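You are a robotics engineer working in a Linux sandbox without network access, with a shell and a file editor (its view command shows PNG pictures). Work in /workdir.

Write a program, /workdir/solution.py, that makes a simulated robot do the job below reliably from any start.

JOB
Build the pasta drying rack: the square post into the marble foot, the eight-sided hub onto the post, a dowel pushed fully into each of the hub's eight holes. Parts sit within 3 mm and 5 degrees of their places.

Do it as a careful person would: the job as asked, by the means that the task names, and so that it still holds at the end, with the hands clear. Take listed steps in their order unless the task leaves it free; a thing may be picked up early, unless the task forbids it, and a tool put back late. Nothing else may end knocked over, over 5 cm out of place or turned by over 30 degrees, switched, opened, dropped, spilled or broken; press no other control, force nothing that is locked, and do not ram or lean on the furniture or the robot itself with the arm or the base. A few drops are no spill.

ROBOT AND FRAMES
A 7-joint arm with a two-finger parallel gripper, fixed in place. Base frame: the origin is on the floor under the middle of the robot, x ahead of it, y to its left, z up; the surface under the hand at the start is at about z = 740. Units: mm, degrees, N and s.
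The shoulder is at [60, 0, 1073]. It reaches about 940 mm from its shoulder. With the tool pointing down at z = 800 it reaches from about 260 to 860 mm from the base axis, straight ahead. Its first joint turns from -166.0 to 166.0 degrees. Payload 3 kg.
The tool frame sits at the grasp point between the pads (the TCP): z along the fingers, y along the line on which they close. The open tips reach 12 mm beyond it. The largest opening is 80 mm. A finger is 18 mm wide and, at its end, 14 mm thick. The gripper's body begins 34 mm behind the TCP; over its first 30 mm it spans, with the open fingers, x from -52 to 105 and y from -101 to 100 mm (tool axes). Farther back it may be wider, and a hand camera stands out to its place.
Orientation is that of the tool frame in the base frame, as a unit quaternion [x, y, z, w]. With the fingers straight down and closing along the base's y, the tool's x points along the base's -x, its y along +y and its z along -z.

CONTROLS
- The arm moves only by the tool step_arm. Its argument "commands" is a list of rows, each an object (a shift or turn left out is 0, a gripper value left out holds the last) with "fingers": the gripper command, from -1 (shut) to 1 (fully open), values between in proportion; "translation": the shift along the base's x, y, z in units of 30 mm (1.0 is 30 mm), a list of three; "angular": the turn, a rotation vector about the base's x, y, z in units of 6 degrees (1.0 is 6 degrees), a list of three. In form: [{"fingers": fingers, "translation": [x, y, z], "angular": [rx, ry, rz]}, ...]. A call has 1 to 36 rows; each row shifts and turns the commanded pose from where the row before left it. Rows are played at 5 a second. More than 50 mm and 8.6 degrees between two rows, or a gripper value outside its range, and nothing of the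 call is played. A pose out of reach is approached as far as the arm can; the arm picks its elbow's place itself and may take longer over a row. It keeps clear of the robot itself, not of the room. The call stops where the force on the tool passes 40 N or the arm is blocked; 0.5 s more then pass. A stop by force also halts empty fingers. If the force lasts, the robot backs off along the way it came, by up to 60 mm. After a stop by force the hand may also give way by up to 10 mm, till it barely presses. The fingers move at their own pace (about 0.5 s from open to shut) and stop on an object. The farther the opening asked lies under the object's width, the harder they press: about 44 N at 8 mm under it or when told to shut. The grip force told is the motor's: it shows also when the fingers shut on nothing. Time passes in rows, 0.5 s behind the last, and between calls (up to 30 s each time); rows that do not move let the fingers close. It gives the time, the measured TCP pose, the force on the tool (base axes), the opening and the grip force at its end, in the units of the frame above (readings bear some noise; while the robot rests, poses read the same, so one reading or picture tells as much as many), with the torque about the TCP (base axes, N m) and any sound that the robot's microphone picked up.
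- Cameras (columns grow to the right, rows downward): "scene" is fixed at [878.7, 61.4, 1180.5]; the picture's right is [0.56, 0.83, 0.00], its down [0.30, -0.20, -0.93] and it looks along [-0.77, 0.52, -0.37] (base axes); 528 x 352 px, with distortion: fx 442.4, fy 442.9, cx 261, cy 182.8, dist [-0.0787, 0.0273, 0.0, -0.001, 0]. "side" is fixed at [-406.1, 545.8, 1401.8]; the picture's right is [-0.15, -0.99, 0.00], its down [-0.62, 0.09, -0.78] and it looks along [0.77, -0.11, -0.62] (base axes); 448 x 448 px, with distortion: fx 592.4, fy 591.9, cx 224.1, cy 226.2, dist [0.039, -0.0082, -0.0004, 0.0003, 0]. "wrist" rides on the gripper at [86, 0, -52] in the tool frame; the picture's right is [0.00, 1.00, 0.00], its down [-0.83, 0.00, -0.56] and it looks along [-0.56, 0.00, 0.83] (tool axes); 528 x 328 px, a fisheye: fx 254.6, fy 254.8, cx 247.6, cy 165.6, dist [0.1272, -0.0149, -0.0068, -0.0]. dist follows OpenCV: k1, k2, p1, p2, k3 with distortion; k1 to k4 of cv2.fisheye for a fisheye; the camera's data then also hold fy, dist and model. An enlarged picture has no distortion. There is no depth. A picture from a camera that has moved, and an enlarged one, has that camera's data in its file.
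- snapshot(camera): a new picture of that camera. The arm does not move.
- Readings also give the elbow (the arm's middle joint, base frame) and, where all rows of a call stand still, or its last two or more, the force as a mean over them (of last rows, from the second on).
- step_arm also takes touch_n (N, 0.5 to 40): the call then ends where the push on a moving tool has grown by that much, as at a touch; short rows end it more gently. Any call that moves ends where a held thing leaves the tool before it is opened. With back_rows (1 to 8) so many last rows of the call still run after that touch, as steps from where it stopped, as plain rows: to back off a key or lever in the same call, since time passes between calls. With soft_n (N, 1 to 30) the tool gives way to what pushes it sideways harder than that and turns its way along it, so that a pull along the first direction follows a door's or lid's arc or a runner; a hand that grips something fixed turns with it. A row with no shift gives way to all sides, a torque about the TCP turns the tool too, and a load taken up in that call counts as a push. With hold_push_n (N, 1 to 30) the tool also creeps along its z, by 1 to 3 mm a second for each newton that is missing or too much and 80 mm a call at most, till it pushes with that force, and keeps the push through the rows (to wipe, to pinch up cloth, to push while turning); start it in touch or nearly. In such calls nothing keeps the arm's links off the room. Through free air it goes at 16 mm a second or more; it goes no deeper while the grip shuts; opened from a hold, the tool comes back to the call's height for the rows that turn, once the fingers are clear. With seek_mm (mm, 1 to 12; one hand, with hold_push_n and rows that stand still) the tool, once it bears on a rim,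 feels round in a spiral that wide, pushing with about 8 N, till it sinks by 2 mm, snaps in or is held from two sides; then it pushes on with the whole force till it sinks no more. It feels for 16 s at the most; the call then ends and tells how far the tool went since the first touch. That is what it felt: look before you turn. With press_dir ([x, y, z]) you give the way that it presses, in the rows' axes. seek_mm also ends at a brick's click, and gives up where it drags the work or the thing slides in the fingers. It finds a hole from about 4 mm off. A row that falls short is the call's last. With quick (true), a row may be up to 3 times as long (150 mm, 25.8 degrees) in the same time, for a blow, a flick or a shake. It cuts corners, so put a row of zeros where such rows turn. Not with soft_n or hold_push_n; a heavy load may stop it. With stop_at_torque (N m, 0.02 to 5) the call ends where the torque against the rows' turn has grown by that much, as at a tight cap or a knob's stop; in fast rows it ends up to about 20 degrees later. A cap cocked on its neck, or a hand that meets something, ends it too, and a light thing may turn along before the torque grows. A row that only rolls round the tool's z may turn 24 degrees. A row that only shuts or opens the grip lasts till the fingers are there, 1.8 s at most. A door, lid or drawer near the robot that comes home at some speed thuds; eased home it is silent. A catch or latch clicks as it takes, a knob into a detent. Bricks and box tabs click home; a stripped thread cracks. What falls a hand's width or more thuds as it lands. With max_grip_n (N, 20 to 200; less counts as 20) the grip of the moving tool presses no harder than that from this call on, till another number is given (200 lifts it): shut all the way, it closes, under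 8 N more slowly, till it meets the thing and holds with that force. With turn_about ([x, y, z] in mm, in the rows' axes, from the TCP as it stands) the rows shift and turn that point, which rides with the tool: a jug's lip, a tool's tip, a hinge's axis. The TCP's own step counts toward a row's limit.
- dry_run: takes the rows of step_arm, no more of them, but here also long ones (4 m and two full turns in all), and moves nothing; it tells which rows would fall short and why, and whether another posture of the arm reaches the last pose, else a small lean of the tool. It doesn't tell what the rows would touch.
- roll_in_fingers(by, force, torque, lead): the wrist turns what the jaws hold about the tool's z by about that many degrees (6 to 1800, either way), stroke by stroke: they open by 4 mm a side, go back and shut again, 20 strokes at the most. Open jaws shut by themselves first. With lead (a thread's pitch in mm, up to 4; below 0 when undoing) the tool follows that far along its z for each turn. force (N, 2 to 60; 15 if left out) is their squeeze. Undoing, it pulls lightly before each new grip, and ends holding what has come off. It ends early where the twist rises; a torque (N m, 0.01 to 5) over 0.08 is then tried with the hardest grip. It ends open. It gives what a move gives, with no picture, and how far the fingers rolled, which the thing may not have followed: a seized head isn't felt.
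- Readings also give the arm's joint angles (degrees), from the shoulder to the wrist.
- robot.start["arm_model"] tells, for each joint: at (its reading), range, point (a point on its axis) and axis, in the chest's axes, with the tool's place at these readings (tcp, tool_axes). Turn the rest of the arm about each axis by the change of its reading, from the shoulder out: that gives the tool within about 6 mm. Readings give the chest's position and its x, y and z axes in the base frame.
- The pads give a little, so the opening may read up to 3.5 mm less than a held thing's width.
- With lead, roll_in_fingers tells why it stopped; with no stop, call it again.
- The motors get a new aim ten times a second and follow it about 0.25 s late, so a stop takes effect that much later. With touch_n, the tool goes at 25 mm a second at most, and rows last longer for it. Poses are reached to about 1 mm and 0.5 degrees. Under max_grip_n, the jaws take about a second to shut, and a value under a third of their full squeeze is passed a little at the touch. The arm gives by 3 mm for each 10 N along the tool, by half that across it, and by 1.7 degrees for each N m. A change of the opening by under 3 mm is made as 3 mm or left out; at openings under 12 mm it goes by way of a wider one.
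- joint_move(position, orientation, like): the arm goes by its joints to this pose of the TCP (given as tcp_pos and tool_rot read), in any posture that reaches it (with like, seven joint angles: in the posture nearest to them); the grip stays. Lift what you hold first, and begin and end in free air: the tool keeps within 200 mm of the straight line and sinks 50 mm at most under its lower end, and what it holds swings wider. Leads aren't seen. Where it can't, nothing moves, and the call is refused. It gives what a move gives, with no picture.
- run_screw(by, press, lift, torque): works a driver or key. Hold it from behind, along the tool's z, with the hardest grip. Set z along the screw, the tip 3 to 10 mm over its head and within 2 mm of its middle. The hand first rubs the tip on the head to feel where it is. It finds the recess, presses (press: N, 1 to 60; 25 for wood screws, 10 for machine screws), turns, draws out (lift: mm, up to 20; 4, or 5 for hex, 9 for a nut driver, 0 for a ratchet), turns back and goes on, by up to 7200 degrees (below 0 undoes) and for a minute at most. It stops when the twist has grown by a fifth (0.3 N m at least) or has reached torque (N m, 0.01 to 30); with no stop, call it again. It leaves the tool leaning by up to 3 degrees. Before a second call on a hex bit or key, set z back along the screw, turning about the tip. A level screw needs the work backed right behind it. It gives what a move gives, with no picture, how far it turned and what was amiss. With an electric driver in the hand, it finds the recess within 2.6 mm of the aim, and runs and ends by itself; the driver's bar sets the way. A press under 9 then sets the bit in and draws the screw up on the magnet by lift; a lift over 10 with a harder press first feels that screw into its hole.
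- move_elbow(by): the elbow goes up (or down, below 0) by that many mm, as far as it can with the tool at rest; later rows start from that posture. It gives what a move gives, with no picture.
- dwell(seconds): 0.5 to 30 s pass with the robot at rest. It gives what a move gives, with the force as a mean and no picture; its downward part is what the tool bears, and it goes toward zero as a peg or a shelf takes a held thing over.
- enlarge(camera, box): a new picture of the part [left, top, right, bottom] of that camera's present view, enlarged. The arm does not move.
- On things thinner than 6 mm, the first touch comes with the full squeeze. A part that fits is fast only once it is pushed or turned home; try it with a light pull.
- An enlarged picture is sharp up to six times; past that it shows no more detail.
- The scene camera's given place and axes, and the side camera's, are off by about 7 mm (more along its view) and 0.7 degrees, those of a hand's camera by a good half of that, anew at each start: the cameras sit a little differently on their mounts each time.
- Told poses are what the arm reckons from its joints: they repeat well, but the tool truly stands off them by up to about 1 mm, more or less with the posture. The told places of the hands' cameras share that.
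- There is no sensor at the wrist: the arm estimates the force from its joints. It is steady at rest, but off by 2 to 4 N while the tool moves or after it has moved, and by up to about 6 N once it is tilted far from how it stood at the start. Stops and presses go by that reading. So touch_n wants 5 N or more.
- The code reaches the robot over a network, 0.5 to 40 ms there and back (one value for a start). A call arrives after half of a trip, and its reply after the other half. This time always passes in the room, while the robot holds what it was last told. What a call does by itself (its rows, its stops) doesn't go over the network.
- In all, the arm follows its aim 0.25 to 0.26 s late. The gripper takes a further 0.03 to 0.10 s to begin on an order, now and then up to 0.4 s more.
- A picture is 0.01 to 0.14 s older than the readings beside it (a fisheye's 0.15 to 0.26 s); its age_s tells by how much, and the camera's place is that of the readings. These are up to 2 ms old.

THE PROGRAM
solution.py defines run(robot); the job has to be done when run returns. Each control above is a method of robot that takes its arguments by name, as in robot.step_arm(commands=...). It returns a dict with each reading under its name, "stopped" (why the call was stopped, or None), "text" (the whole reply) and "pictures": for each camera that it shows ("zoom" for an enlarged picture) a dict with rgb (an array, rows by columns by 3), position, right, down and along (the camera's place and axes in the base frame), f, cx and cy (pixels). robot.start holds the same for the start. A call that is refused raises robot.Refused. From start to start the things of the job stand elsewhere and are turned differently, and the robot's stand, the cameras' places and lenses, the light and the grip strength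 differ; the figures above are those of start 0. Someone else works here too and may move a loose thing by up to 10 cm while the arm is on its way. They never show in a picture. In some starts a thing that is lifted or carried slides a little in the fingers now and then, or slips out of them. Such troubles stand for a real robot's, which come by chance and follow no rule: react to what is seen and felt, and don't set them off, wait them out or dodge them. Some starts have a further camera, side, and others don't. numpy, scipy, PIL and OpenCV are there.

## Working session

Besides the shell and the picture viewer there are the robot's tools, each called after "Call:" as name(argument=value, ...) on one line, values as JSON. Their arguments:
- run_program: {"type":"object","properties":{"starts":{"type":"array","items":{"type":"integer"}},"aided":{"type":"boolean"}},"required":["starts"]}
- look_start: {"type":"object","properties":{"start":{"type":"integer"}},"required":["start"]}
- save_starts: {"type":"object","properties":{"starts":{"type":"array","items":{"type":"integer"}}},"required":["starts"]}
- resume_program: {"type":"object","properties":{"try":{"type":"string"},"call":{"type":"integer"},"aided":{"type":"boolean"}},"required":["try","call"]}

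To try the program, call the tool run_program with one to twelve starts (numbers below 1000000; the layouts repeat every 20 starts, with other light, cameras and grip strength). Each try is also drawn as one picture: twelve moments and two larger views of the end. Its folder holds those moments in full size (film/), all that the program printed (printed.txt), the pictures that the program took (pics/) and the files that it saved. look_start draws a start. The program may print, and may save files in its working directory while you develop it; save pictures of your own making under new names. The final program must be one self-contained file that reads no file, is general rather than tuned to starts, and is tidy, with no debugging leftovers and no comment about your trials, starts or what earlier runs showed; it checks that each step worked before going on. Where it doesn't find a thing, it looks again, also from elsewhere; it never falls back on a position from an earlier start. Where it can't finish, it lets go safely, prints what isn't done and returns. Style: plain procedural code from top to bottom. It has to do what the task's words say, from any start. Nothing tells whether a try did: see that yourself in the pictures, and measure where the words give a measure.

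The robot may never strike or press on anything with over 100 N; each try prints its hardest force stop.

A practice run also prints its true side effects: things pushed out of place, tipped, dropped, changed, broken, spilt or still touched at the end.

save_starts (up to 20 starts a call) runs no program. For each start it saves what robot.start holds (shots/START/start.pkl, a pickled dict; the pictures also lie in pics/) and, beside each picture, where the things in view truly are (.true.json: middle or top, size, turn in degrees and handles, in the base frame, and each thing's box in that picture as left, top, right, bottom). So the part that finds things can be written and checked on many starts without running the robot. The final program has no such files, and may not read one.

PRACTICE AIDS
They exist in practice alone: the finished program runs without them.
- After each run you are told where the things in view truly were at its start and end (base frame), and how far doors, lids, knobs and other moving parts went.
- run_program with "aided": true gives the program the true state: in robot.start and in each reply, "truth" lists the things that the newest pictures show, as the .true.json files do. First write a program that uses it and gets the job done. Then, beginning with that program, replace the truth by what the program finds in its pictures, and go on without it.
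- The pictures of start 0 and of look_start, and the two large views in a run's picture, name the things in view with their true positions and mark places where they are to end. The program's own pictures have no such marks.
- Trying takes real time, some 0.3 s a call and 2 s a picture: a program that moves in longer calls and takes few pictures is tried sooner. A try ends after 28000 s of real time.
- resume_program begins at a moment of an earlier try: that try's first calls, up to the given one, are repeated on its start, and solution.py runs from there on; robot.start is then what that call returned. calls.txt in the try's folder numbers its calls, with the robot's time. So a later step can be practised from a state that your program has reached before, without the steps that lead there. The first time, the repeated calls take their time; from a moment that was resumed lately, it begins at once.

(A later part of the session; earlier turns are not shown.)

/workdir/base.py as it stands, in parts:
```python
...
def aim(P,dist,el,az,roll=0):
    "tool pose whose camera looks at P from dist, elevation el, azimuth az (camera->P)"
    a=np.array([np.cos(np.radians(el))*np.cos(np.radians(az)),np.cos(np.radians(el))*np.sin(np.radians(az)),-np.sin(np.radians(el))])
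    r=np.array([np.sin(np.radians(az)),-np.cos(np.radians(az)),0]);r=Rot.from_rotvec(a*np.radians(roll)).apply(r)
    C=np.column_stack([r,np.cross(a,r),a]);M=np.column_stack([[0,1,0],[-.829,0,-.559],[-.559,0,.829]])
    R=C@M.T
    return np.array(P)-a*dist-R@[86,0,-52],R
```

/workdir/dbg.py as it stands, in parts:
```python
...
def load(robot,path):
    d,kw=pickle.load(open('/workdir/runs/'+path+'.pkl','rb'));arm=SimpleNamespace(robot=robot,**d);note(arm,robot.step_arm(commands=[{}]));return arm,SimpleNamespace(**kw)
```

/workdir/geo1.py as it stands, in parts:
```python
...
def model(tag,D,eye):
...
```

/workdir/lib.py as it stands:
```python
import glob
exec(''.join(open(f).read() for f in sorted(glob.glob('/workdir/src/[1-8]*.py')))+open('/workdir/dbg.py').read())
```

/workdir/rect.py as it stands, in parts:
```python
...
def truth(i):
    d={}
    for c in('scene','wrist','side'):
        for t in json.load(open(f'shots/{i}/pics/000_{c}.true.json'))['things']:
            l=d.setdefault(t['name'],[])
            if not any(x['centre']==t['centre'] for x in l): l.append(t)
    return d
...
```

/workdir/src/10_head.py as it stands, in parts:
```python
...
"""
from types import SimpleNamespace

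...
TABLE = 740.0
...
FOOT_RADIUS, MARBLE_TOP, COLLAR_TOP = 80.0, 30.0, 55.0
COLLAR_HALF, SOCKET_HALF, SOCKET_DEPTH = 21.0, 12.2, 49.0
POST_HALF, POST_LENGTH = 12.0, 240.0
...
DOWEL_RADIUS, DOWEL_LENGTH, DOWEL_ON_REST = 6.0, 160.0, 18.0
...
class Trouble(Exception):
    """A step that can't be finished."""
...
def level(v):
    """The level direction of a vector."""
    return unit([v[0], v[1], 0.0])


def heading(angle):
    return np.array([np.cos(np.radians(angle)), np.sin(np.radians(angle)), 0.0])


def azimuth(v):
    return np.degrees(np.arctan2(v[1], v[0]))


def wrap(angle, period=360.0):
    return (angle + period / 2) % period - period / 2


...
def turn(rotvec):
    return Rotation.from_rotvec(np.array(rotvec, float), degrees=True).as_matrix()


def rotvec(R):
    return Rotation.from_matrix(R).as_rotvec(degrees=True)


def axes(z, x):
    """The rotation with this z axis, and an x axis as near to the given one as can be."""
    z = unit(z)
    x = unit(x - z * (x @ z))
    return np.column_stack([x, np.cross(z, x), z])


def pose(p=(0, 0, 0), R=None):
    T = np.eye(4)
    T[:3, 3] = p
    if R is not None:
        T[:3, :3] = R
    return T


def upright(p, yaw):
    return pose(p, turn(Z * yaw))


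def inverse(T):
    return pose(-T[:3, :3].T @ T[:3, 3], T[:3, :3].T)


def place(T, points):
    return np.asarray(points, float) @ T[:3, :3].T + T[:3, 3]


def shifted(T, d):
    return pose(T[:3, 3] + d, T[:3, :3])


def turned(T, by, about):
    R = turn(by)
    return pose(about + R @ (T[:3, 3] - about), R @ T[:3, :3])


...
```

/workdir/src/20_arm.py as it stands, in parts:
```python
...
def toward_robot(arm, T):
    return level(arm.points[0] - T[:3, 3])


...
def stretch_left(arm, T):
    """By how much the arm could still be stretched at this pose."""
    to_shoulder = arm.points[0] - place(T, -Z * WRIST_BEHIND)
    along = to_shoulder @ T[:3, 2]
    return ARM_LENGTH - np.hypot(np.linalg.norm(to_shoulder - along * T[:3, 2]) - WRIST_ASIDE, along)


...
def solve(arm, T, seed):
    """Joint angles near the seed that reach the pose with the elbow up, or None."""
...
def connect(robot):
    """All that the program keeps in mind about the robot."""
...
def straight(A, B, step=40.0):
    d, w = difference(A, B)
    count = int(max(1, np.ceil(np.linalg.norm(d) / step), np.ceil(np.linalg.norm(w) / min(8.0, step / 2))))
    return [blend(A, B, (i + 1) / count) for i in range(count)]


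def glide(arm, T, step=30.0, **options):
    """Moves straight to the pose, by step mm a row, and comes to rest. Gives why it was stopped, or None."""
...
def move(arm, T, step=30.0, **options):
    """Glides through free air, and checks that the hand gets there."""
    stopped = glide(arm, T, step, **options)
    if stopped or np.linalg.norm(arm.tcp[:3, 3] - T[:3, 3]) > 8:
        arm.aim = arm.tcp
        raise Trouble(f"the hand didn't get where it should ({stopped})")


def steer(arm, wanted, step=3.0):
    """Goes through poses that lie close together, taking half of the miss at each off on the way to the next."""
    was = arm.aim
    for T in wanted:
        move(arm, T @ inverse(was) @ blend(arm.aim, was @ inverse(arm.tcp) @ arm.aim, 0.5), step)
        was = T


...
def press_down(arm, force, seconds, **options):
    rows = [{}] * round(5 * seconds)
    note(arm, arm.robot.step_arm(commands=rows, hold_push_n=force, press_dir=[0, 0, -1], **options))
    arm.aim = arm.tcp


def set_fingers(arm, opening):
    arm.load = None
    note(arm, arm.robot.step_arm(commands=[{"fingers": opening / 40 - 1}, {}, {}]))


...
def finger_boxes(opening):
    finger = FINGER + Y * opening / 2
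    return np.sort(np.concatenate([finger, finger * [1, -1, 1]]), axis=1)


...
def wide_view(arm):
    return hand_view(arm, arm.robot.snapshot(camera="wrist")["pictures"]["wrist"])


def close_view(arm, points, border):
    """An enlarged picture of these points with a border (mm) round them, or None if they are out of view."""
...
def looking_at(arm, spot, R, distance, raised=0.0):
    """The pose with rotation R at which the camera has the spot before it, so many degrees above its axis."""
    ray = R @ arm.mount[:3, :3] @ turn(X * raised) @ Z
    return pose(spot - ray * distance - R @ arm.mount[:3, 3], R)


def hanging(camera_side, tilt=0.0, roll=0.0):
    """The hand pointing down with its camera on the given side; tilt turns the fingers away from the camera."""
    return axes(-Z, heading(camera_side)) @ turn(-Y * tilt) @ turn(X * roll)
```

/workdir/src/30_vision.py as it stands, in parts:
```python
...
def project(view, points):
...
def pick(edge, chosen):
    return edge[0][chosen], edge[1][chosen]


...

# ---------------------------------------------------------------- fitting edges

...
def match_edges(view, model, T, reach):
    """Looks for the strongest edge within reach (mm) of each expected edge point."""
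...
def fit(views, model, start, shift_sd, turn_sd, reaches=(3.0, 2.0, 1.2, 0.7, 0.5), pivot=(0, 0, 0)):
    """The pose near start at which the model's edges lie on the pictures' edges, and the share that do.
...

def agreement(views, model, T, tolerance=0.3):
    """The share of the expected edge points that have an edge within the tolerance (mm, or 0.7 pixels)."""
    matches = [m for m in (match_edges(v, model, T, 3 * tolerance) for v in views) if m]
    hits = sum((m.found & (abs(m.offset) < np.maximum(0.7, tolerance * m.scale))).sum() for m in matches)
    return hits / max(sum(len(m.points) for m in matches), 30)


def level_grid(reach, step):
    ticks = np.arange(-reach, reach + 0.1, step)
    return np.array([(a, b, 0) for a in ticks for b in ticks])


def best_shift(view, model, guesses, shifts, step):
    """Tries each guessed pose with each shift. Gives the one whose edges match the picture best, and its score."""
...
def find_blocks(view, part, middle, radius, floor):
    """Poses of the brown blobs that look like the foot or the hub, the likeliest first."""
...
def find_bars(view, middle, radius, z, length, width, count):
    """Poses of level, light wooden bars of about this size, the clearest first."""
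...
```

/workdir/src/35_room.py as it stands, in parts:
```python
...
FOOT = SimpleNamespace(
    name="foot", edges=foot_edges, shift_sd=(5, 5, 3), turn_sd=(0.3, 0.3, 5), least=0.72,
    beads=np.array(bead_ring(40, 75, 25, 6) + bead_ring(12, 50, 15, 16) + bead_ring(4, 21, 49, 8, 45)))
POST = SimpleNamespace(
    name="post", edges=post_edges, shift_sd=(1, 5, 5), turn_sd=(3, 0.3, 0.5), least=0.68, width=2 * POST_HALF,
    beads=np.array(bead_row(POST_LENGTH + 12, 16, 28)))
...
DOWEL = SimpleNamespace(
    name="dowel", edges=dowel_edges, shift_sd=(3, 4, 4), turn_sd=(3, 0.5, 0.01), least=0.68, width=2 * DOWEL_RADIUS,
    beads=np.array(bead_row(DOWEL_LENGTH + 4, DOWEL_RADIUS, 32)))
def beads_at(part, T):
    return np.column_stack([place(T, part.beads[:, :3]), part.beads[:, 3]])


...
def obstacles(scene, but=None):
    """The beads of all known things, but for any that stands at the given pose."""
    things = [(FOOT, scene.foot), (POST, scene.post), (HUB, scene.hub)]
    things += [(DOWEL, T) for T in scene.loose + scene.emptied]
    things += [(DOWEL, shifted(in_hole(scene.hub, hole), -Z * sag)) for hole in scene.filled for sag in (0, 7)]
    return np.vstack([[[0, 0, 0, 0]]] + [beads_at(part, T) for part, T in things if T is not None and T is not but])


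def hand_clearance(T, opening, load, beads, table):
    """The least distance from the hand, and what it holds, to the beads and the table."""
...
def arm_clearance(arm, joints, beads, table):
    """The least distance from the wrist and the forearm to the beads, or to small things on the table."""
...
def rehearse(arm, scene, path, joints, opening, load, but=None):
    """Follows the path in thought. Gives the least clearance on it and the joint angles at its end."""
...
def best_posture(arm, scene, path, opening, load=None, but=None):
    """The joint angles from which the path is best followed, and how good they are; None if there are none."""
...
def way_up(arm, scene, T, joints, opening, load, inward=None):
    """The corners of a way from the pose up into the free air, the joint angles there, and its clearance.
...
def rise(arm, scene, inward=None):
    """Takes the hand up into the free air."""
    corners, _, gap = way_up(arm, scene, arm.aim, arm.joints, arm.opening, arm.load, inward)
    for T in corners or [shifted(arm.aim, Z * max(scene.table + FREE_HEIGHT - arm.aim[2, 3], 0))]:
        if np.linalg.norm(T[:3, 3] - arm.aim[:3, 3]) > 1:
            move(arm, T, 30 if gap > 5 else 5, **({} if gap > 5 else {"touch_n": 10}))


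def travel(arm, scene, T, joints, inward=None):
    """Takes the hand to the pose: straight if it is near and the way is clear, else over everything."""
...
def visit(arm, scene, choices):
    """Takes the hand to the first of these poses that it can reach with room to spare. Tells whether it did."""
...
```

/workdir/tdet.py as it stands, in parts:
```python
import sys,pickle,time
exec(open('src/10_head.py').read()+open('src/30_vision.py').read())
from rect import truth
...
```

```bash
cd /workdir; rm src/40_calib.py; python3 - <<'E'
s=open('src/35_room.py').read()
s=s.replace("scene.loose + scene.emptied","scene.loose")
open('src/35_room.py','w').write(s)
s=open('src/30_vision.py').read()
s=s.replace('''def agreement(views, model, T, tolerance=0.3):''','''def agreement(views, model, T, tolerance=0.3, fewest=30):''').replace("matches), 30)","matches), fewest)")
s=s.replace('''# ---------------------------------------------------------------- fitting edges''','''def end_edges(model):
    """Of a bar's edges, those that run across it."""
    def edges(eye):
        edge = model(eye)
        return pick(edge, abs(edge[1][:, 2]) < 0.5)
    return edges


# ---------------------------------------------------------------- fitting edges''')
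open('src/30_vision.py','w').write(s)
E
cat > src/40_find.py <<'E'
# ---------------------------------------------------------------- finding and measuring

def fit_bar(view, part, T, shift_sd, turn_sd, pivot=(0, 0, 0)):
    """Fits a post or dowel that may have slid along its length. It counts only if an end is seen."""
    T, _ = fit([view], part.edges, T, shift_sd, turn_sd, (3.0, 2.0, 1.0), pivot)
    T, _ = best_shift(view, part.edges, [T], np.arange(-24, 24.1, 1.0)[:, None] * T[:3, 2], 1.0)
    T, quality = fit([view], part.edges, T, shift_sd, turn_sd, (2.0, 1.2, 0.7, 0.5), pivot)
    return T, quality * (agreement([view], end_edges(part.edges), T, 0.6, 8) > 0.45)


def locate(view, part, guess, slack):
    """The part's pose, within slack (mm) of the guess, or None if the picture doesn't show it there."""
    if view is None:
        return None
    guesses = [turned(guess, Z * angle, guess[:3, 3]) for angle in (0, -2, 2)]
    T, _ = best_shift(view, part.edges, guesses, level_grid(slack, 1.5), 1.5)
    if part in (POST, DOWEL):
        T, quality = fit_bar(view, part, T, part.shift_sd, part.turn_sd)
    else:
        T, quality = fit([view], part.edges, T, part.shift_sd, part.turn_sd)
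    return T if quality > part.least else None


def view_of(arm, part, T, border):
    return close_view(arm, beads_at(part, T)[:, :3], part.beads[:, 3].min() + border)


def measure(arm, part, guess):
    """Measures a part that should be in view at the guessed pose."""
    T = locate(view_of(arm, part, guess, 20), part, guess, 12)
    if T is None:
        raise Trouble(f"the {part.name} isn't where it was")
    return T


def lookouts(arm, scene, spot):
    """Takes the hand to one high place after another, first over the spot, and yields where it looks."""
    side = azimuth(spot - arm.points[0])
    reach = np.clip(np.linalg.norm((spot - arm.points[0])[:2]), 450, 700)
    for swing, camera_side in ((0, 0), (0, -80), (25, 0), (-25, 0), (0, 80), (55, 0), (-55, 0), (85, 0), (-85, 0)):
        middle = np.r_[arm.points[0, :2], scene.table] + heading(side + swing) * reach
        choices = [looking_at(arm, middle, hanging(side + swing + 180 + camera_side, tilt), distance)
                   for tilt, distance in ((-15, 505), (-5, 540), (5, 600))]
        if np.linalg.norm(choices[0][:3, 3] - arm.tcp[:3, 3]) < 5 or visit(arm, scene, choices):
            yield middle


def search(arm, scene, part, spot, floor, count=1):
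    """Looks for so many parts of a kind on a level floor, near the spot first. Gives the poses of those found."""
    found = []
    for middle in lookouts(arm, scene, spot):
        view = wide_view(arm)
        if part is POST:
            guesses = find_bars(view, middle, 450, floor + POST_HALF, POST_LENGTH, POST.width, 5)
        elif part is DOWEL:
            guesses = find_bars(view, middle, 450, floor + DOWEL_ON_REST, DOWEL_LENGTH, DOWEL.width, 16)
        else:
            guesses = find_blocks(view, part, middle, 450, floor)
        for guess in guesses:
            if all(np.linalg.norm(guess[:3, 3] - other[:3, 3]) > 12 for other in found):
                T = locate(view_of(arm, part, guess, 30), part, guess, 7.5)
                if T is not None and all(np.linalg.norm(T[:3, 3] - other[:3, 3]) > 9 for other in found):
                    found.append(T)
            if len(found) == count:
                return found
    return found


def find(arm, scene, part, spot, floor):
    found = search(arm, scene, part, spot, floor)
    if not found:
        raise Trouble(f"the {part.name} is nowhere to be seen")
    return found[0]


def solve_mount(views, foot):
    """The mount's error and the foot's pose that best explain all views, and the worst view's misfit (mm)."""
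    error = inverse(views[0].told) @ views[0].camera
    x = np.r_[error[:3, 3], rotvec(error[:3, :3]), foot[:3, 3], azimuth(foot[:3, 0]), np.zeros(3 * len(views))]
    matches = [match_edges(view, foot_edges, view.foot, 0.5) for view in views]
    local = [place(inverse(m.view.foot), m.points[m.found]) for m in matches]

    def misses(x):
        parts = [x[:3] / [4, 4, 8], x[3:6] / 0.6, [(x[8] - TABLE) / 3], x[10:] / 0.15]
        for k, (m, points) in enumerate(zip(matches, local)):
            m.view.camera = m.view.told @ pose(x[:3], turn(x[3:6]))
            pixels = project(m.view, place(upright(x[6:9] + x[10 + 3 * k:13 + 3 * k], x[9]), points))
            parts.append(np.arcsinh(((pixels - m.pixels[m.found]) * m.normals[m.found]).sum(1)))
        return np.concatenate(parts)

    x = least_squares(misses, x, max_nfev=40).x
    return pose(x[:3], turn(x[3:6])), upright(x[6:9], x[9]), np.linalg.norm(x[10:].reshape(-1, 3), axis=1).max()


def calibrate(arm, scene):
    """Learns how the hand camera sits on its mount, by looking at the foot from several sides."""
    inward = azimuth(toward_robot(arm, scene.foot))
    views = []
    for side, tilt, roll, distance, raised in ((0, 0, 0, 330, 0), (0, 0, 0, 180, 0), (0, 22, 0, 175, 0),
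                                               (50, 0, -15, 165, 10), (-60, -15, 15, 165, 10), (-120, -5, 0, 175, -8),
                                               (180, -20, 0, 165, 0), (180, -20, 0, 300, 12)):
        T = looking_at(arm, place(scene.foot, Z * 50), hanging(inward + side, tilt, roll), distance, raised)
        if visit(arm, scene, [T]):
            view = view_of(arm, FOOT, scene.foot, 15)
            view.foot = locate(view, FOOT, scene.foot, 15)
            if view.foot is None:
                raise Trouble("the foot isn't where it was")
            views.append(view)
            scene.foot = view.foot
    if len(views) < 4:
        raise Trouble("the foot can't be seen from enough sides")
    mount_error, foot, misfit = solve_mount(views, scene.foot)
    if misfit > 2.0:
        raise Trouble("the views of the foot don't agree")
    arm.mount_error, scene.foot, scene.table = mount_error, foot, foot[2, 3]


# ---------------------------------------------------------------- gripping

def backed(T, distance):
    return T @ pose(-Z * distance)


def grasp(arm, part, grip, held):
    """Goes down onto a part, shuts the fingers, checks the grip and lifts. held is its pose in the tool frame."""
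    move(arm, backed(grip, 32), 12)
    move(arm, backed(grip, 32) @ inverse(arm.tcp) @ arm.aim)
    touched = glide(arm, arm.aim @ pose(Z * 32), 4, touch_n=8)
    if touched and np.linalg.norm(arm.tcp[:3, 3] - grip[:3, 3]) > 5:
        move(arm, backed(arm.aim, 40), 8)
        raise Trouble(f"the hand met something on its way to the {part.name}")
    opening = arm.opening
    set_fingers(arm, 0)
    if not -2.5 < arm.opening - part.width < 1.2:
        set_fingers(arm, opening)
        move(arm, backed(arm.aim, 50), 8)
        raise Trouble(f"the fingers didn't get hold of the {part.name}")
    arm.load = SimpleNamespace(part=part, held=held, taken_at=arm.tcp, opening=opening)


def load_view(arm, points, border):
    """An enlarged picture of these points of what the hand holds."""
    view = close_view(arm, place(arm.tcp @ arm.load.held, points), border)
    if view is None:
        raise Trouble(f"the {arm.load.part.name} can't be seen in the hand")
    view.beads = view.beads[:0]
    return view


def update_load(arm, view, T, quality):
    if quality < 0.55:
        raise Trouble(f"the {arm.load.part.name} can't be made out in the hand")
    arm.load.held = inverse(view.tcp) @ T


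def put_back(arm, scene):
    """Lays what the hand holds down where it was taken from."""
    spot, opening = arm.load.taken_at, arm.load.opening
    above = shifted(spot, Z * 60)
    joints, _ = best_posture(arm, scene, [above], arm.opening)
    if joints is None:
        raise Trouble("there is no way back")
    travel(arm, scene, above, joints)
    glide(arm, spot, 3, touch_n=6)
    set_fingers(arm, opening)
    move(arm, backed(arm.aim, 60), 10)


E
cat > src/50_post.py <<'E'
# ---------------------------------------------------------------- the post

POST_OPENING = 36.0


def in_socket(foot, quarter, depth):
    """The pose of the post with its z end so deep in the foot."""
    return foot @ pose(Z * (COLLAR_TOP - depth + POST_LENGTH / 2), axes(-Z, heading(90 * quarter)))


def plan_standing(arm, scene, held):
    """The best quarter turn for standing up the post so held, with the posture for it; None if there is none."""
    best, best_merit = None, -np.inf
    for quarter in range(4):
        high, low = (in_socket(scene.foot, quarter, depth) @ inverse(held) for depth in (-60, SOCKET_DEPTH))
        facing_out = -level(low[:3, 2]) @ toward_robot(arm, low)
        if facing_out > -0.35:
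            joints, merit = best_posture(arm, scene, [high, low, backed(low, 70)], 50)
            if merit + 15 * facing_out > best_merit:
                best, best_merit = (quarter, joints), merit + 15 * facing_out
    return best


def plan_post_grip(arm, scene):
    """A grip on the lying post from which it can be stood up: the hand's pose, posture, and the post in it.

    The fingers slant toward the end that will go down, which keeps the wrist high at the foot. They also lean
    outward, for reach; the post then rolls flat against the pads as they shut.
    """
    post = scene.post
    outward = level(np.cross(post[:3, 2], Z))
    outward *= -np.sign(outward @ toward_robot(arm, post))
    ways = sorted((level(post[:3, 2]), -level(post[:3, 2])), key=lambda way: way @ (scene.foot - post)[:3, 3])
    standing = {}
    for lean, tilt, length, along in product((12, 15, 18, 21, 24, 27, 6, 0), (20, 10), (120, 135, 150, 165, 180, 195), ways):
        R = turn(np.cross(-Z, outward) * lean) @ hanging(azimuth(-along), tilt)
        spot = post[:3, 3] + along * (POST_LENGTH / 2 - length) + np.cross(along, R[:, 2]) * 0
        sideways = R[:, 1] * np.sign(R[:, 1] @ outward) * min(lean / 6, 2)
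        on_axis = pose(spot + sideways, R)
        lowest = (finger_boxes(POST_OPENING) * R[2]).min(1).sum(1).min() + on_axis[2, 3] - scene.table
        depth = max((1.0 - lowest) / -R[2, 2], 5.0)
        grip = backed(on_axis, depth)
        if depth > 15 or hand_clearance(grip, POST_OPENING, None, obstacles(scene, post), scene.table - 2) < 2.5:
            continue
        held = pose(Z * depth + R.T @ (post[:3, 3] - spot), axes(R.T @ along, -Z))
        joints, _ = best_posture(arm, scene, [backed(grip, 80), grip], POST_OPENING, but=post)
        if joints is not None:
            if (tilt, length) not in standing:
                standing[tilt, length] = plan_standing(arm, scene, held)
            if standing[tilt, length]:
                return grip, joints, held, -outward
    raise Trouble("the post lies where the hand can't grip it")


def look_at_held_post(arm):
    """Measures how the post lies between the pads, which leave it free to slide and swing in their plane."""
    view = load_view(arm, np.linspace(-Z * 40, Z * POST_LENGTH / 2, 17), 16)
    pivot = Z * inverse(arm.load.held)[2, 3]
    T, quality = fit_bar(view, POST, view.tcp @ arm.load.held, (4, 0.5, 4), (0.3, 4, 0.3), pivot)
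    update_load(arm, view, T, quality)


def post_depth(arm, scene):
    return COLLAR_TOP - place(inverse(scene.foot) @ arm.tcp @ arm.load.held, Z * POST_LENGTH / 2)[2]


def look_at_socket(arm, scene, above, joints):
    """Measures the foot with the hand turned as it will be for the post, but off to one side."""
    back = -level(above[:3, 2])
    for side, behind in product((110, -110, 80, -80), (80, 30)):
        T = shifted(above, back * behind + np.cross(Z, back) * side + Z * 20)
        gap, there = rehearse(arm, scene, straight(above, T), joints, arm.opening, arm.load)
        if gap > 10:
            travel(arm, scene, T, there)
            scene.foot = measure(arm, FOOT, scene.foot)
            return
    raise Trouble("there is no room to look at the foot")


def stand_post(arm, scene):
    """Picks up the post and sets it into the foot."""
    grip, joints, held, inward = plan_post_grip(arm, scene)
    set_fingers(arm, POST_OPENING)
    travel(arm, scene, backed(grip, 80), joints, inward)
    scene.post = measure(arm, POST, scene.post)
    grip, joints, held, inward = plan_post_grip(arm, scene)
    if np.linalg.norm(backed(grip, 80)[:3, 3] - arm.aim[:3, 3]) > 20:
        travel(arm, scene, backed(grip, 80), joints, inward)
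        before, scene.post = scene.post, measure(arm, POST, scene.post)
        grip = scene.post @ inverse(before) @ grip
    grasp(arm, POST, grip, held)
    scene.post = None
    move(arm, shifted(arm.aim, Z * 70), 10)
    look_at_held_post(arm)
    rise(arm, scene, inward)

    plan = plan_standing(arm, scene, arm.load.held)
    if plan is None:
        raise Trouble("the post can't be stood up from this grip")
    quarter, joints = plan

    def hand_at(depth):
        return in_socket(scene.foot, quarter, depth) @ inverse(arm.load.held)

    look_at_socket(arm, scene, hand_at(-60), joints)
    look_at_held_post(arm)
    move(arm, hand_at(-60), 20)
    move(arm, hand_at(-20), 10)
    look_at_held_post(arm)
    move(arm, hand_at(-12), 5)
    steer(arm, [hand_at(-8), hand_at(-5), hand_at(-3)])
    glide(arm, shifted(arm.aim, -Z * (SOCKET_DEPTH + 3)), 2.5, touch_n=8)
    if post_depth(arm, scene) < 4:
        press_down(arm, 15, 1, seek_mm=5)
    if post_depth(arm, scene) > 4:
        press_down(arm, 15, 3)
    if post_depth(arm, scene) < SOCKET_DEPTH - 15:
        move(arm, shifted(arm.aim, Z * 70), 5)
        raise Trouble("the post didn't go into the foot")
    move(arm, shifted(arm.aim, Z * 2), 2)
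    set_fingers(arm, 50)
    scene.post, scene.post_stands = in_socket(scene.foot, quarter, SOCKET_DEPTH), True
    move(arm, backed(arm.aim, 70), 10)


E
sed -i 's/ + np.cross(along, R\[:, 2\]) \* 0//' src/50_post.py
sed -i 's/^from types import SimpleNamespace/from itertools import product\nfrom types import SimpleNamespace/' src/10_head.py
cat > t4.py <<'E'
from lib import *
from rect import truth
import time,sys
U=np.array([1,1,0])/2**.5;V=np.array([-1,1,0])/2**.5
pans={4:(540,-230),8:(490,-230),9:(640,-180),10:(540,-180),14:(590,-130),18:(640,-130),19:(640,-280)}
def world(i):
    st=pickle.load(open(f'shots/{i}/start.pkl','rb'));arm=connect(SimpleNamespace(start=st));t=truth(i)
    if 'whey pan' in t: o=np.array(t['whey pan'][0]['centre']);pu,pv=o@U,o@V
    else: pu,pv=pans[i]
    f,p,h=(t[n][0] for n in('marble foot','square post','eight-sided hub'))
    scene=SimpleNamespace(table=740.,foot=upright(f['centre'][:2]+[740],f['yaw']),hub=upright(h['centre'][:2]+[740],h['yaw']),post=pose(p['centre'],axes(heading(p['yaw']),Z)),loose=[pose(d['centre'],axes(heading(d['yaw']+90),Z)) for d in t['dowel']],filled=[])
    card=[[u,139+.571*(z-740),z] for u in range(263,480,12) for z in range(740,1002,9)]+[[345,v,z] for z in range(740,940,10) for v in np.arange(139+.571*(z-740),315-.3*(z-740),10)]+[[172,-15,z] for z in range(740,966,8)]
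    card=np.array([np.r_[(pu+u)*U+(pv+v)*V+Z*z,1] for u,v,z in card])
    return arm,scene,card,pu,pv
def cardgap(arm,scene,card,path,joints,op,load=None):
    g=1e9
    for T in path:
        joints=solve(arm,T,joints)
        if joints is None: return -999
        g=min(g,hand_clearance(T,op,load,card,0),arm_clearance(arm,joints,card,0))
    return round(g)
if __name__=='__main__':
  for i in range(20):
    arm,scene,card,pu,pv=world(i);t0=time.time()
    try: grip,joints,held,inward=plan_post_grip(arm,scene)
    except Trouble as e: print(i,e);continue
    H=backed(grip,80)
    corners,_,gap=way_up(arm,scene,H,joints,36,None,inward)
    g1=cardgap(arm,scene,card,straight(grip,H,20)+straight(H,corners[0],20)+straight(*corners,20),joints,36)
    post=scene.post;scene.post=None;load=SimpleNamespace(part=POST,held=held)
    L=shifted(grip,Z*70);c2,_,gap2=way_up(arm,scene,L,joints,24,load,inward)
    g2=cardgap(arm,scene,card,straight(grip,L,20)+straight(L,c2[0],20)+straight(*c2,20),joints,24,load)
    k,q=plan_standing(arm,scene,held);low=in_socket(scene.foot,k,49)@inverse(held)
    print(i,'lean %.0f tilt %.0f len %.0f depth %.1f'%(np.degrees(np.arcsin(abs(grip[2,1])))/1,np.degrees(np.arcsin(held[2,2])),120-inverse(held)[2,3],place(held,Z*inverse(held)[2,3])[2]),'tail v%+d'%np.sign(grip[:3,0]@V),'v %.0f'%(grip[:3,3]@V-pv),'stretch %.0f'%stretch_left(arm,grip),'gaps %.0f %.0f card'%(gap,gap2),g1,g2,'stand',q.round(),'dir %.0f'%wrap(azimuth(low[:3,2])-azimuth(-toward_robot(arm,low))),cardgap(arm,scene,card,[shifted(low,Z*z) for z in range(0,300,30)],q,24),'%.1fs'%(time.time()-t0))
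E
python3 t4.py
```

```text
0 lean 12 tilt 20 len 123 depth 8.9 tail v+1 v 291 stretch 54 gaps 56 65 card 24 17 stand [  81.   13.   -3.  127. -133.   37.  -29.] dir -24 212 0.6s
1 lean 12 tilt 20 len 168 depth 8.9 tail v-1 v 336 stretch 14 gaps 68 53 card -1 6 stand [  55.   17.    1.  113. -145.   23.  -28.] dir -14 197 0.6s
2 lean 12 tilt 20 len 183 depth 8.9 tail v-1 v 321 stretch 61 gaps 68 53 card -1 -1 stand [  78.   15.   -1.  117. -110.   40.  -48.] dir -35 210 0.5s
3 lean 12 tilt 20 len 123 depth 8.9 tail v-1 v 372 stretch 52 gaps 68 60 card 20 13 stand [  84.   17.   -4.  122. -114.   44.  -39.] dir -37 256 0.6s
4 lean 12 tilt 20 len 123 depth 8.9 tail v+1 v 294 stretch 91 gaps 68 54 card 18 6 stand [ 38.  33.  16. 100.  63.  77.  50.] dir 82 53 0.6s
5 lean 12 tilt 20 len 138 depth 8.9 tail v-1 v 382 stretch 48 gaps 68 63 card 25 19 stand [  79.   15.   -4.  122. -125.   37.  -36.] dir -28 244 0.5s
6 lean 12 tilt 20 len 123 depth 8.9 tail v-1 v 329 stretch 61 gaps 68 69 card -1 -1 stand [  64.   10.   -1.  130. -140.   36.  -25.] dir -20 223 0.5s
7 lean 12 tilt 20 len 123 depth 8.9 tail v-1 v 301 stretch 67 gaps 62 54 card -1 -1 stand [  76.   18.   -4.  120. -125.   38.  -35.] dir -29 200 0.5s
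8 lean 12 tilt 20 len 123 depth 8.9 tail v-1 v 262 stretch 160 gaps 70 53 card -1 -1 stand [ 30.  20.  13. 119.  66.  78.  43.] dir 81 59 0.7s
9 the post lies where the hand can't grip it
10 lean 12 tilt 20 len 168 depth 8.9 tail v-1 v 287 stretch 115 gaps 67 60 card -1 -1 stand [  90.    5.  -21.  131. -131.   33.  -32.] dir -24 187 0.5s
11 lean 12 tilt 20 len 123 depth 8.9 tail v-1 v 352 stretch 118 gaps 70 75 card 0 -1 stand [ 45.  16.  17. 126.  82.  64.  42.] dir 63 107 0.5s
12 lean 12 tilt 20 len 153 depth 8.9 tail v-1 v 364 stretch 36 gaps 68 50 card 10 4 stand [ 64.  21.   0. 113. 101.  49.  49.] dir 44 122 0.6s
13 lean 15 tilt 20 len 154 depth 10.3 tail v-1 v 335 stretch 5 gaps 70 53 card -1 -1 stand [  62.   21.    1.  109. -147.   23.  -27.] dir -13 194 0.5s
14 lean 12 tilt 20 len 123 depth 8.9 tail v-1 v 281 stretch 42 gaps 65 50 card -1 -1 stand [  77.   19.   -4.  118. -124.   38.  -36.] dir -29 190 0.5s
15 lean 15 tilt 20 len 199 depth 10.3 tail v-1 v 313 stretch 6 gaps 63 58 card -1 -1 stand [  66.   19.    1.  105. -142.   18.  -33.] dir -13 202 0.5s
16 lean 12 tilt 20 len 123 depth 8.9 tail v-1 v 320 stretch 102 gaps 68 64 card -1 -1 stand [ 41.  31.  15. 103.  62.  80.  48.] dir 84 70 0.6s
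17 lean 12 tilt 20 len 123 depth 8.9 tail v+1 v 348 stretch 23 gaps 64 56 card 62 38 stand [ 32.  20.  18. 120.  80.  64.  45.] dir 65 139 0.5s
18 lean 12 tilt 20 len 123 depth 8.9 tail v-1 v 288 stretch 8 gaps 61 45 card -1 -1 stand [  73.   27.   -4.  106. -123.   33.  -39.] dir -27 176 0.6s
19 lean 12 tilt 10 len 122 depth 8.4 tail v-1 v 323 stretch 10 gaps 71 51 card -1 1 stand [27. 41. 21. 93. 73. 73. 50.] dir 73 85 0.5s
```

```bash
cd /workdir; ls; wc -l src/*.py dbg.py lib.py t4.py; cat src/10_head.py src/20_arm.py
```

```text
__pycache__
base.py
dbg.py
exp1.py
exp2.py
exp3.py
exp4.py
exp5.py
exp6.py
feas.py
geo1.py
hand.py
lib.py
mk.sh
mont.py
old
pics
rect.py
runs
shots
solution.py
src
start0
t1.py
t2.py
t3.py
t4.py
tab.py
tdet.py
tmp
  135 src/10_head.py
  212 src/20_arm.py
  343 src/30_vision.py
  149 src/35_room.py
  168 src/40_find.py
  125 src/50_post.py
   19 dbg.py
    2 lib.py
   34 t4.py
 1187 total
"""Builds the pasta drying rack: the post into the foot, the hub onto the post, eight dowels into the hub.

The hand camera finds every part and measures it by fitting its edges. Poses are 4 x 4 matrices in the
base frame; lengths are in mm and angles in degrees.
"""
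from itertools import product
from types import SimpleNamespace

import cv2
import numpy as np
from scipy.optimize import least_squares
from scipy.spatial.transform import Rotation

X, Y, Z = np.eye(3)
TABLE = 740.0

# The parts. Foot and hub have their origin in the middle of their underside; post and dowel have it in
# their middle and lie along their z.
FOOT_RADIUS, MARBLE_TOP, COLLAR_TOP = 80.0, 30.0, 55.0
COLLAR_HALF, SOCKET_HALF, SOCKET_DEPTH = 21.0, 12.2, 49.0
POST_HALF, POST_LENGTH = 12.0, 240.0
HUB_HALF, HUB_UNDERSIDE, HUB_TOP, HUB_SOCKET = 40.0, 28.0, 52.0, 28.0
HOLE_HEIGHT, HOLE_RADIUS, HOLE_DEPTH = 40.0, 6.15, 22.0
KNOB_RADIUS, KNOB_TOP = 13.0, 78.0
DOWEL_RADIUS, DOWEL_LENGTH, DOWEL_ON_REST = 6.0, 160.0, 18.0
POST_TOP = COLLAR_TOP - SOCKET_DEPTH + POST_LENGTH

# The arm: from shoulder to wrist when stretched, and where the wrist lies from the TCP.
ARM_LENGTH, WRIST_BEHIND, WRIST_ASIDE = 719.4, 207.2, 88.0

# The hand as boxes in the tool frame, each by two corners, and one finger from its pad's face.
HAND = np.array([[[-20, -97, -44], [20, 97, -34]], [[-24, -103, -80], [24, 103, -42]],
                 [[-31, -92, -107], [31, 92, -70]], [[-88, -46, -150], [88, 46, -107]],
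                 [[-53, -17, -84], [-30, 17, -46]], [[20, -10, -107], [85, 10, -62]],
                 [[75, -14, -84], [99, 14, -48]], [[99, -14, -78], [111, 14, -56]]], float)
FINGER = np.array([[[-9, 0, -10], [9, 14, 12]], [[-10, 9, -22], [10, 20, -6]], [[-11, 13, -35], [11, 27, -22]]], float)

# With the TCP this high above the table, the hand swings clear over the finished rack.
FREE_HEIGHT = 400.0


class Trouble(Exception):
    """A step that can't be finished."""


# ---------------------------------------------------------------- geometry

def unit(v):
    v = np.asarray(v, float)
    return v / np.maximum(np.linalg.norm(v, axis=-1, keepdims=True), 1e-12)


def level(v):
    """The level direction of a vector."""
    return unit([v[0], v[1], 0.0])


def heading(angle):
    return np.array([np.cos(np.radians(angle)), np.sin(np.radians(angle)), 0.0])


def azimuth(v):
    return np.degrees(np.arctan2(v[1], v[0]))


def wrap(angle, period=360.0):
    return (angle + period / 2) % period - period / 2


def angle_between(a, b):
    return np.degrees(np.arccos(np.clip(unit(a) @ unit(b), -1, 1)))


def turn(rotvec):
    return Rotation.from_rotvec(np.array(rotvec, float), degrees=True).as_matrix()


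def rotvec(R):
    return Rotation.from_matrix(R).as_rotvec(degrees=True)


def axes(z, x):
    """The rotation with this z axis, and an x axis as near to the given one as can be."""
    z = unit(z)
    x = unit(x - z * (x @ z))
    return np.column_stack([x, np.cross(z, x), z])


def pose(p=(0, 0, 0), R=None):
    T = np.eye(4)
    T[:3, 3] = p
    if R is not None:
        T[:3, :3] = R
    return T


def upright(p, yaw):
    return pose(p, turn(Z * yaw))


def inverse(T):
    return pose(-T[:3, :3].T @ T[:3, 3], T[:3, :3].T)


def place(T, points):
    return np.asarray(points, float) @ T[:3, :3].T + T[:3, 3]


def shifted(T, d):
    return pose(T[:3, 3] + d, T[:3, :3])


def turned(T, by, about):
    R = turn(by)
    return pose(about + R @ (T[:3, 3] - about), R @ T[:3, :3])


def difference(A, B):
    """The shift and the turn that lead from pose A to pose B."""
    return B[:3, 3] - A[:3, 3], rotvec(B[:3, :3] @ A[:3, :3].T)


def blend(A, B, t):
    d, w = difference(A, B)
    return pose(A[:3, 3] + t * d, turn(t * w) @ A[:3, :3])


def distance_to_segment(points, a, b):
    t = np.clip((points - a) @ (b - a) / max((b - a) @ (b - a), 1e-9), 0, 1)
    return np.linalg.norm(points - a - t[..., None] * (b - a), axis=-1)


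def ends(T, length):
    return place(T, [-Z * length / 2, Z * length / 2])

# ---------------------------------------------------------------- the arm's joints

def chain(arm, joints):
    """The tool's pose at these joint angles, with a point on each joint's axis and that axis."""
    T, points, directions = np.eye(4), [], []
    for point, axis, change in zip(arm.points, arm.axes, np.radians(joints - arm.zero)):
        points.append(T[:3, :3] @ point + T[:3, 3])
        directions.append(T[:3, :3] @ axis)
        R = cv2.Rodrigues(axis * change)[0]
        T = T @ pose(point - R @ point, R)
    return T @ arm.tool, np.array(points), np.array(directions)


def toward_robot(arm, T):
    return level(arm.points[0] - T[:3, 3])


def distance_out(arm, T):
    return np.linalg.norm((T[:3, 3] - arm.points[0])[:2])


def stretch_left(arm, T):
    """By how much the arm could still be stretched at this pose."""
    to_shoulder = arm.points[0] - place(T, -Z * WRIST_BEHIND)
    along = to_shoulder @ T[:3, 2]
    return ARM_LENGTH - np.hypot(np.linalg.norm(to_shoulder - along * T[:3, 2]) - WRIST_ASIDE, along)


def joint_room(arm, joints):
    return np.minimum(joints - arm.range[:, 0], arm.range[:, 1] - joints).min()


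def solve(arm, T, seed):
    """Joint angles near the seed that reach the pose with the elbow up, or None."""
    if stretch_left(arm, T) < 0:
        return None
    joints = np.array(seed, float)
    low, high = arm.range[:, 0] + 3, arm.range[:, 1] - 3
    low[3] = max(low[3], 28)
    for count in range(40):
        now, points, directions = chain(arm, joints)
        d, w = difference(now, T)
        if count > 5 and np.linalg.norm(d) < 0.5 and np.linalg.norm(w) < 0.2:
            return joints
        J = np.vstack([np.cross(directions, now[:3, 3] - points).T / 300, directions.T])
        wish = np.maximum(low + 15 - joints, 0) - np.maximum(joints - high + 15, 0)
        wish[2] -= 0.2 * joints[2]
        free = np.ones(7)
        for _ in range(2):
            pinv = (J * free).T @ np.linalg.inv(J * free @ J.T + 3e-4 * np.eye(6))
            step = pinv @ np.r_[np.degrees(d / 300), w] + (count < 5) * (np.eye(7) - pinv @ J) @ (wish * free)
            free = free * ((joints > low) | (step > 0)) * ((joints < high) | (step < 0))
        joints = np.clip(joints + step * min(1, 20 / max(abs(step).max(), 1e-9)), low, high)
    return None


def postures(arm, T):
    """The different postures that reach the pose."""
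    side = azimuth(place(T, -Z * WRIST_BEHIND) - arm.points[0])
    found = []
    for wrist in (0,) if T[2, 2] < -0.6 else (0, 75, -75, 135, -135):
        seed = np.array([side, 20, 0, 100, wrist, 55, 0.0])
        now = chain(arm, seed)[0]
        aligned = turn(unit(np.cross(now[:3, 2], T[:3, 2])) * angle_between(now[:3, 2], T[:3, 2])) @ now[:3, 0]
        for roll in -azimuth(T[:3, :3].T @ aligned) + np.array([0, -360, 360]):
            if arm.range[6, 0] - 45 < roll < arm.range[6, 1] + 45:
                joints = solve(arm, T, np.r_[seed[:6], roll])
                if joints is not None and all(abs(joints - other).max() > 25 for other in found):
                    found.append(joints)
    return found


# ---------------------------------------------------------------- moving

def connect(robot):
    """All that the program keeps in mind about the robot."""
    start, model = robot.start, robot.start["arm_model"]
    chest = pose(start["chest position"], np.array(start["chest axes"]).T)
    arm = SimpleNamespace(
        robot=robot, zero=np.array(model["at"]), range=np.array(model["range"]),
        points=place(chest, model["point"]), axes=unit(np.array(model["axis"]) @ chest[:3, :3].T),
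        tool=chest @ pose(model["tcp"], axes(model["tool_axes"][2], np.array(model["tool_axes"][0]))),
        lens=make_view(start["pictures"]["wrist"], np.eye(4)), mount_error=np.eye(4), load=None)
    note(arm, start)
    arm.aim = arm.tcp
    arm.mount = inverse(arm.tcp) @ arm.lens.told
    return arm


def note(arm, reply):
    """Takes in a call's readings. Gives why the call was stopped, or None."""
    arm.tcp = pose(reply["tcp_pos"], Rotation.from_quat(reply["tool_rot"]).as_matrix())
    arm.joints = np.array(reply["joint angles"])
    arm.force = np.array(reply.get("mean force") or reply["wrist_force"])
    arm.opening = reply["opening"]
    if reply.get("stopped"):
        arm.aim = arm.tcp
    if arm.load and arm.opening < arm.load.part.width - 5:
        lost, arm.load, arm.aim = arm.load, None, arm.tcp
        raise Trouble(f"the {lost.part.name} slipped out of the fingers")
    return reply.get("stopped")


def straight(A, B, step=40.0):
    d, w = difference(A, B)
    count = int(max(1, np.ceil(np.linalg.norm(d) / step), np.ceil(np.linalg.norm(w) / min(8.0, step / 2))))
    return [blend(A, B, (i + 1) / count) for i in range(count)]


def glide(arm, T, step=30.0, **options):
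    """Moves straight to the pose, by step mm a row, and comes to rest. Gives why it was stopped, or None."""
    path = straight(arm.aim, T, step) + [T, T]
    for first in range(0, len(path), 36):
        rows = []
        for P in path[first:first + 36]:
            d, w = difference(arm.aim, P)
            rows.append({"translation": (d / 30).round(7).tolist(), "angular": (w / 6).round(7).tolist()})
            arm.aim = P
        stopped = note(arm, arm.robot.step_arm(commands=rows, **options))
        if stopped:
            return stopped
    return None


def move(arm, T, step=30.0, **options):
    """Glides through free air, and checks that the hand gets there."""
    stopped = glide(arm, T, step, **options)
    if stopped or np.linalg.norm(arm.tcp[:3, 3] - T[:3, 3]) > 8:
        arm.aim = arm.tcp
        raise Trouble(f"the hand didn't get where it should ({stopped})")


def steer(arm, wanted, step=3.0):
    """Goes through poses that lie close together, taking half of the miss at each off on the way to the next."""
    was = arm.aim
    for T in wanted:
        move(arm, T @ inverse(was) @ blend(arm.aim, was @ inverse(arm.tcp) @ arm.aim, 0.5), step)
        was = T


def jump(arm, T, joints):
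    """Goes by the joints to a pose in free air."""
    try:
        reply = arm.robot.joint_move(
            position=T[:3, 3].tolist(), orientation=Rotation.from_matrix(T[:3, :3]).as_quat().tolist(),
            like=joints.tolist())
    except arm.robot.Refused as refusal:
        raise Trouble(f"the arm can't swing there ({refusal})")
    stopped = note(arm, reply)
    arm.aim = arm.tcp
    if stopped:
        raise Trouble(f"the arm was stopped on its way ({stopped})")


def press_down(arm, force, seconds, **options):
    rows = [{}] * round(5 * seconds)
    note(arm, arm.robot.step_arm(commands=rows, hold_push_n=force, press_dir=[0, 0, -1], **options))
    arm.aim = arm.tcp


def set_fingers(arm, opening):
    arm.load = None
    note(arm, arm.robot.step_arm(commands=[{"fingers": opening / 40 - 1}, {}, {}]))


# ---------------------------------------------------------------- the hand camera

def finger_boxes(opening):
    finger = FINGER + Y * opening / 2
    return np.sort(np.concatenate([finger, finger * [1, -1, 1]]), axis=1)


def hand_view(arm, picture):
    view = make_view(picture, arm.mount_error)
    view.tcp = view.told @ inverse(arm.mount)
    view.boxes = finger_boxes(arm.opening) + [[-1, -0.5, -1], [1, 0.5, 1]]
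    if arm.load:
        view.beads = beads_at(arm.load.part, view.tcp @ arm.load.held) + [0, 0, 0, 1.5]
    return view


def wide_view(arm):
    return hand_view(arm, arm.robot.snapshot(camera="wrist")["pictures"]["wrist"])


def close_view(arm, points, border):
    """An enlarged picture of these points with a border (mm) round them, or None if they are out of view."""
    lens = arm.lens
    lens.camera = arm.tcp @ arm.mount @ arm.mount_error
    pixels = project(lens, points)
    pad = border * lens.focal[0] / np.linalg.norm(points - lens.camera[:3, 3], axis=1)[:, None]
    wide = np.linalg.norm((pixels - lens.centre) / lens.focal, axis=1) < 0.95
    if not (wide & in_picture(lens, pixels, 0)).any():
        return None
    low, high = (pixels - pad)[wide].min(0), (pixels + pad)[wide].max(0)
    middle, half = (low + high) / 2, np.maximum((high - low) / 2, 20)
    box = np.r_[np.maximum(middle - half, 0), np.minimum(middle + half, lens.size)]
    picture = arm.robot.enlarge(camera="wrist", box=[int(round(b)) for b in box])["pictures"]["zoom"]
    return hand_view(arm, picture)


def looking_at(arm, spot, R, distance, raised=0.0):
    """The pose with rotation R at which the camera has the spot before it, so many degrees above its axis."""
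    ray = R @ arm.mount[:3, :3] @ turn(X * raised) @ Z
    return pose(spot - ray * distance - R @ arm.mount[:3, 3], R)


def hanging(camera_side, tilt=0.0, roll=0.0):
    """The hand pointing down with its camera on the given side; tilt turns the fingers away from the camera."""
    return axes(-Z, heading(camera_side)) @ turn(-Y * tilt) @ turn(X * roll)
```

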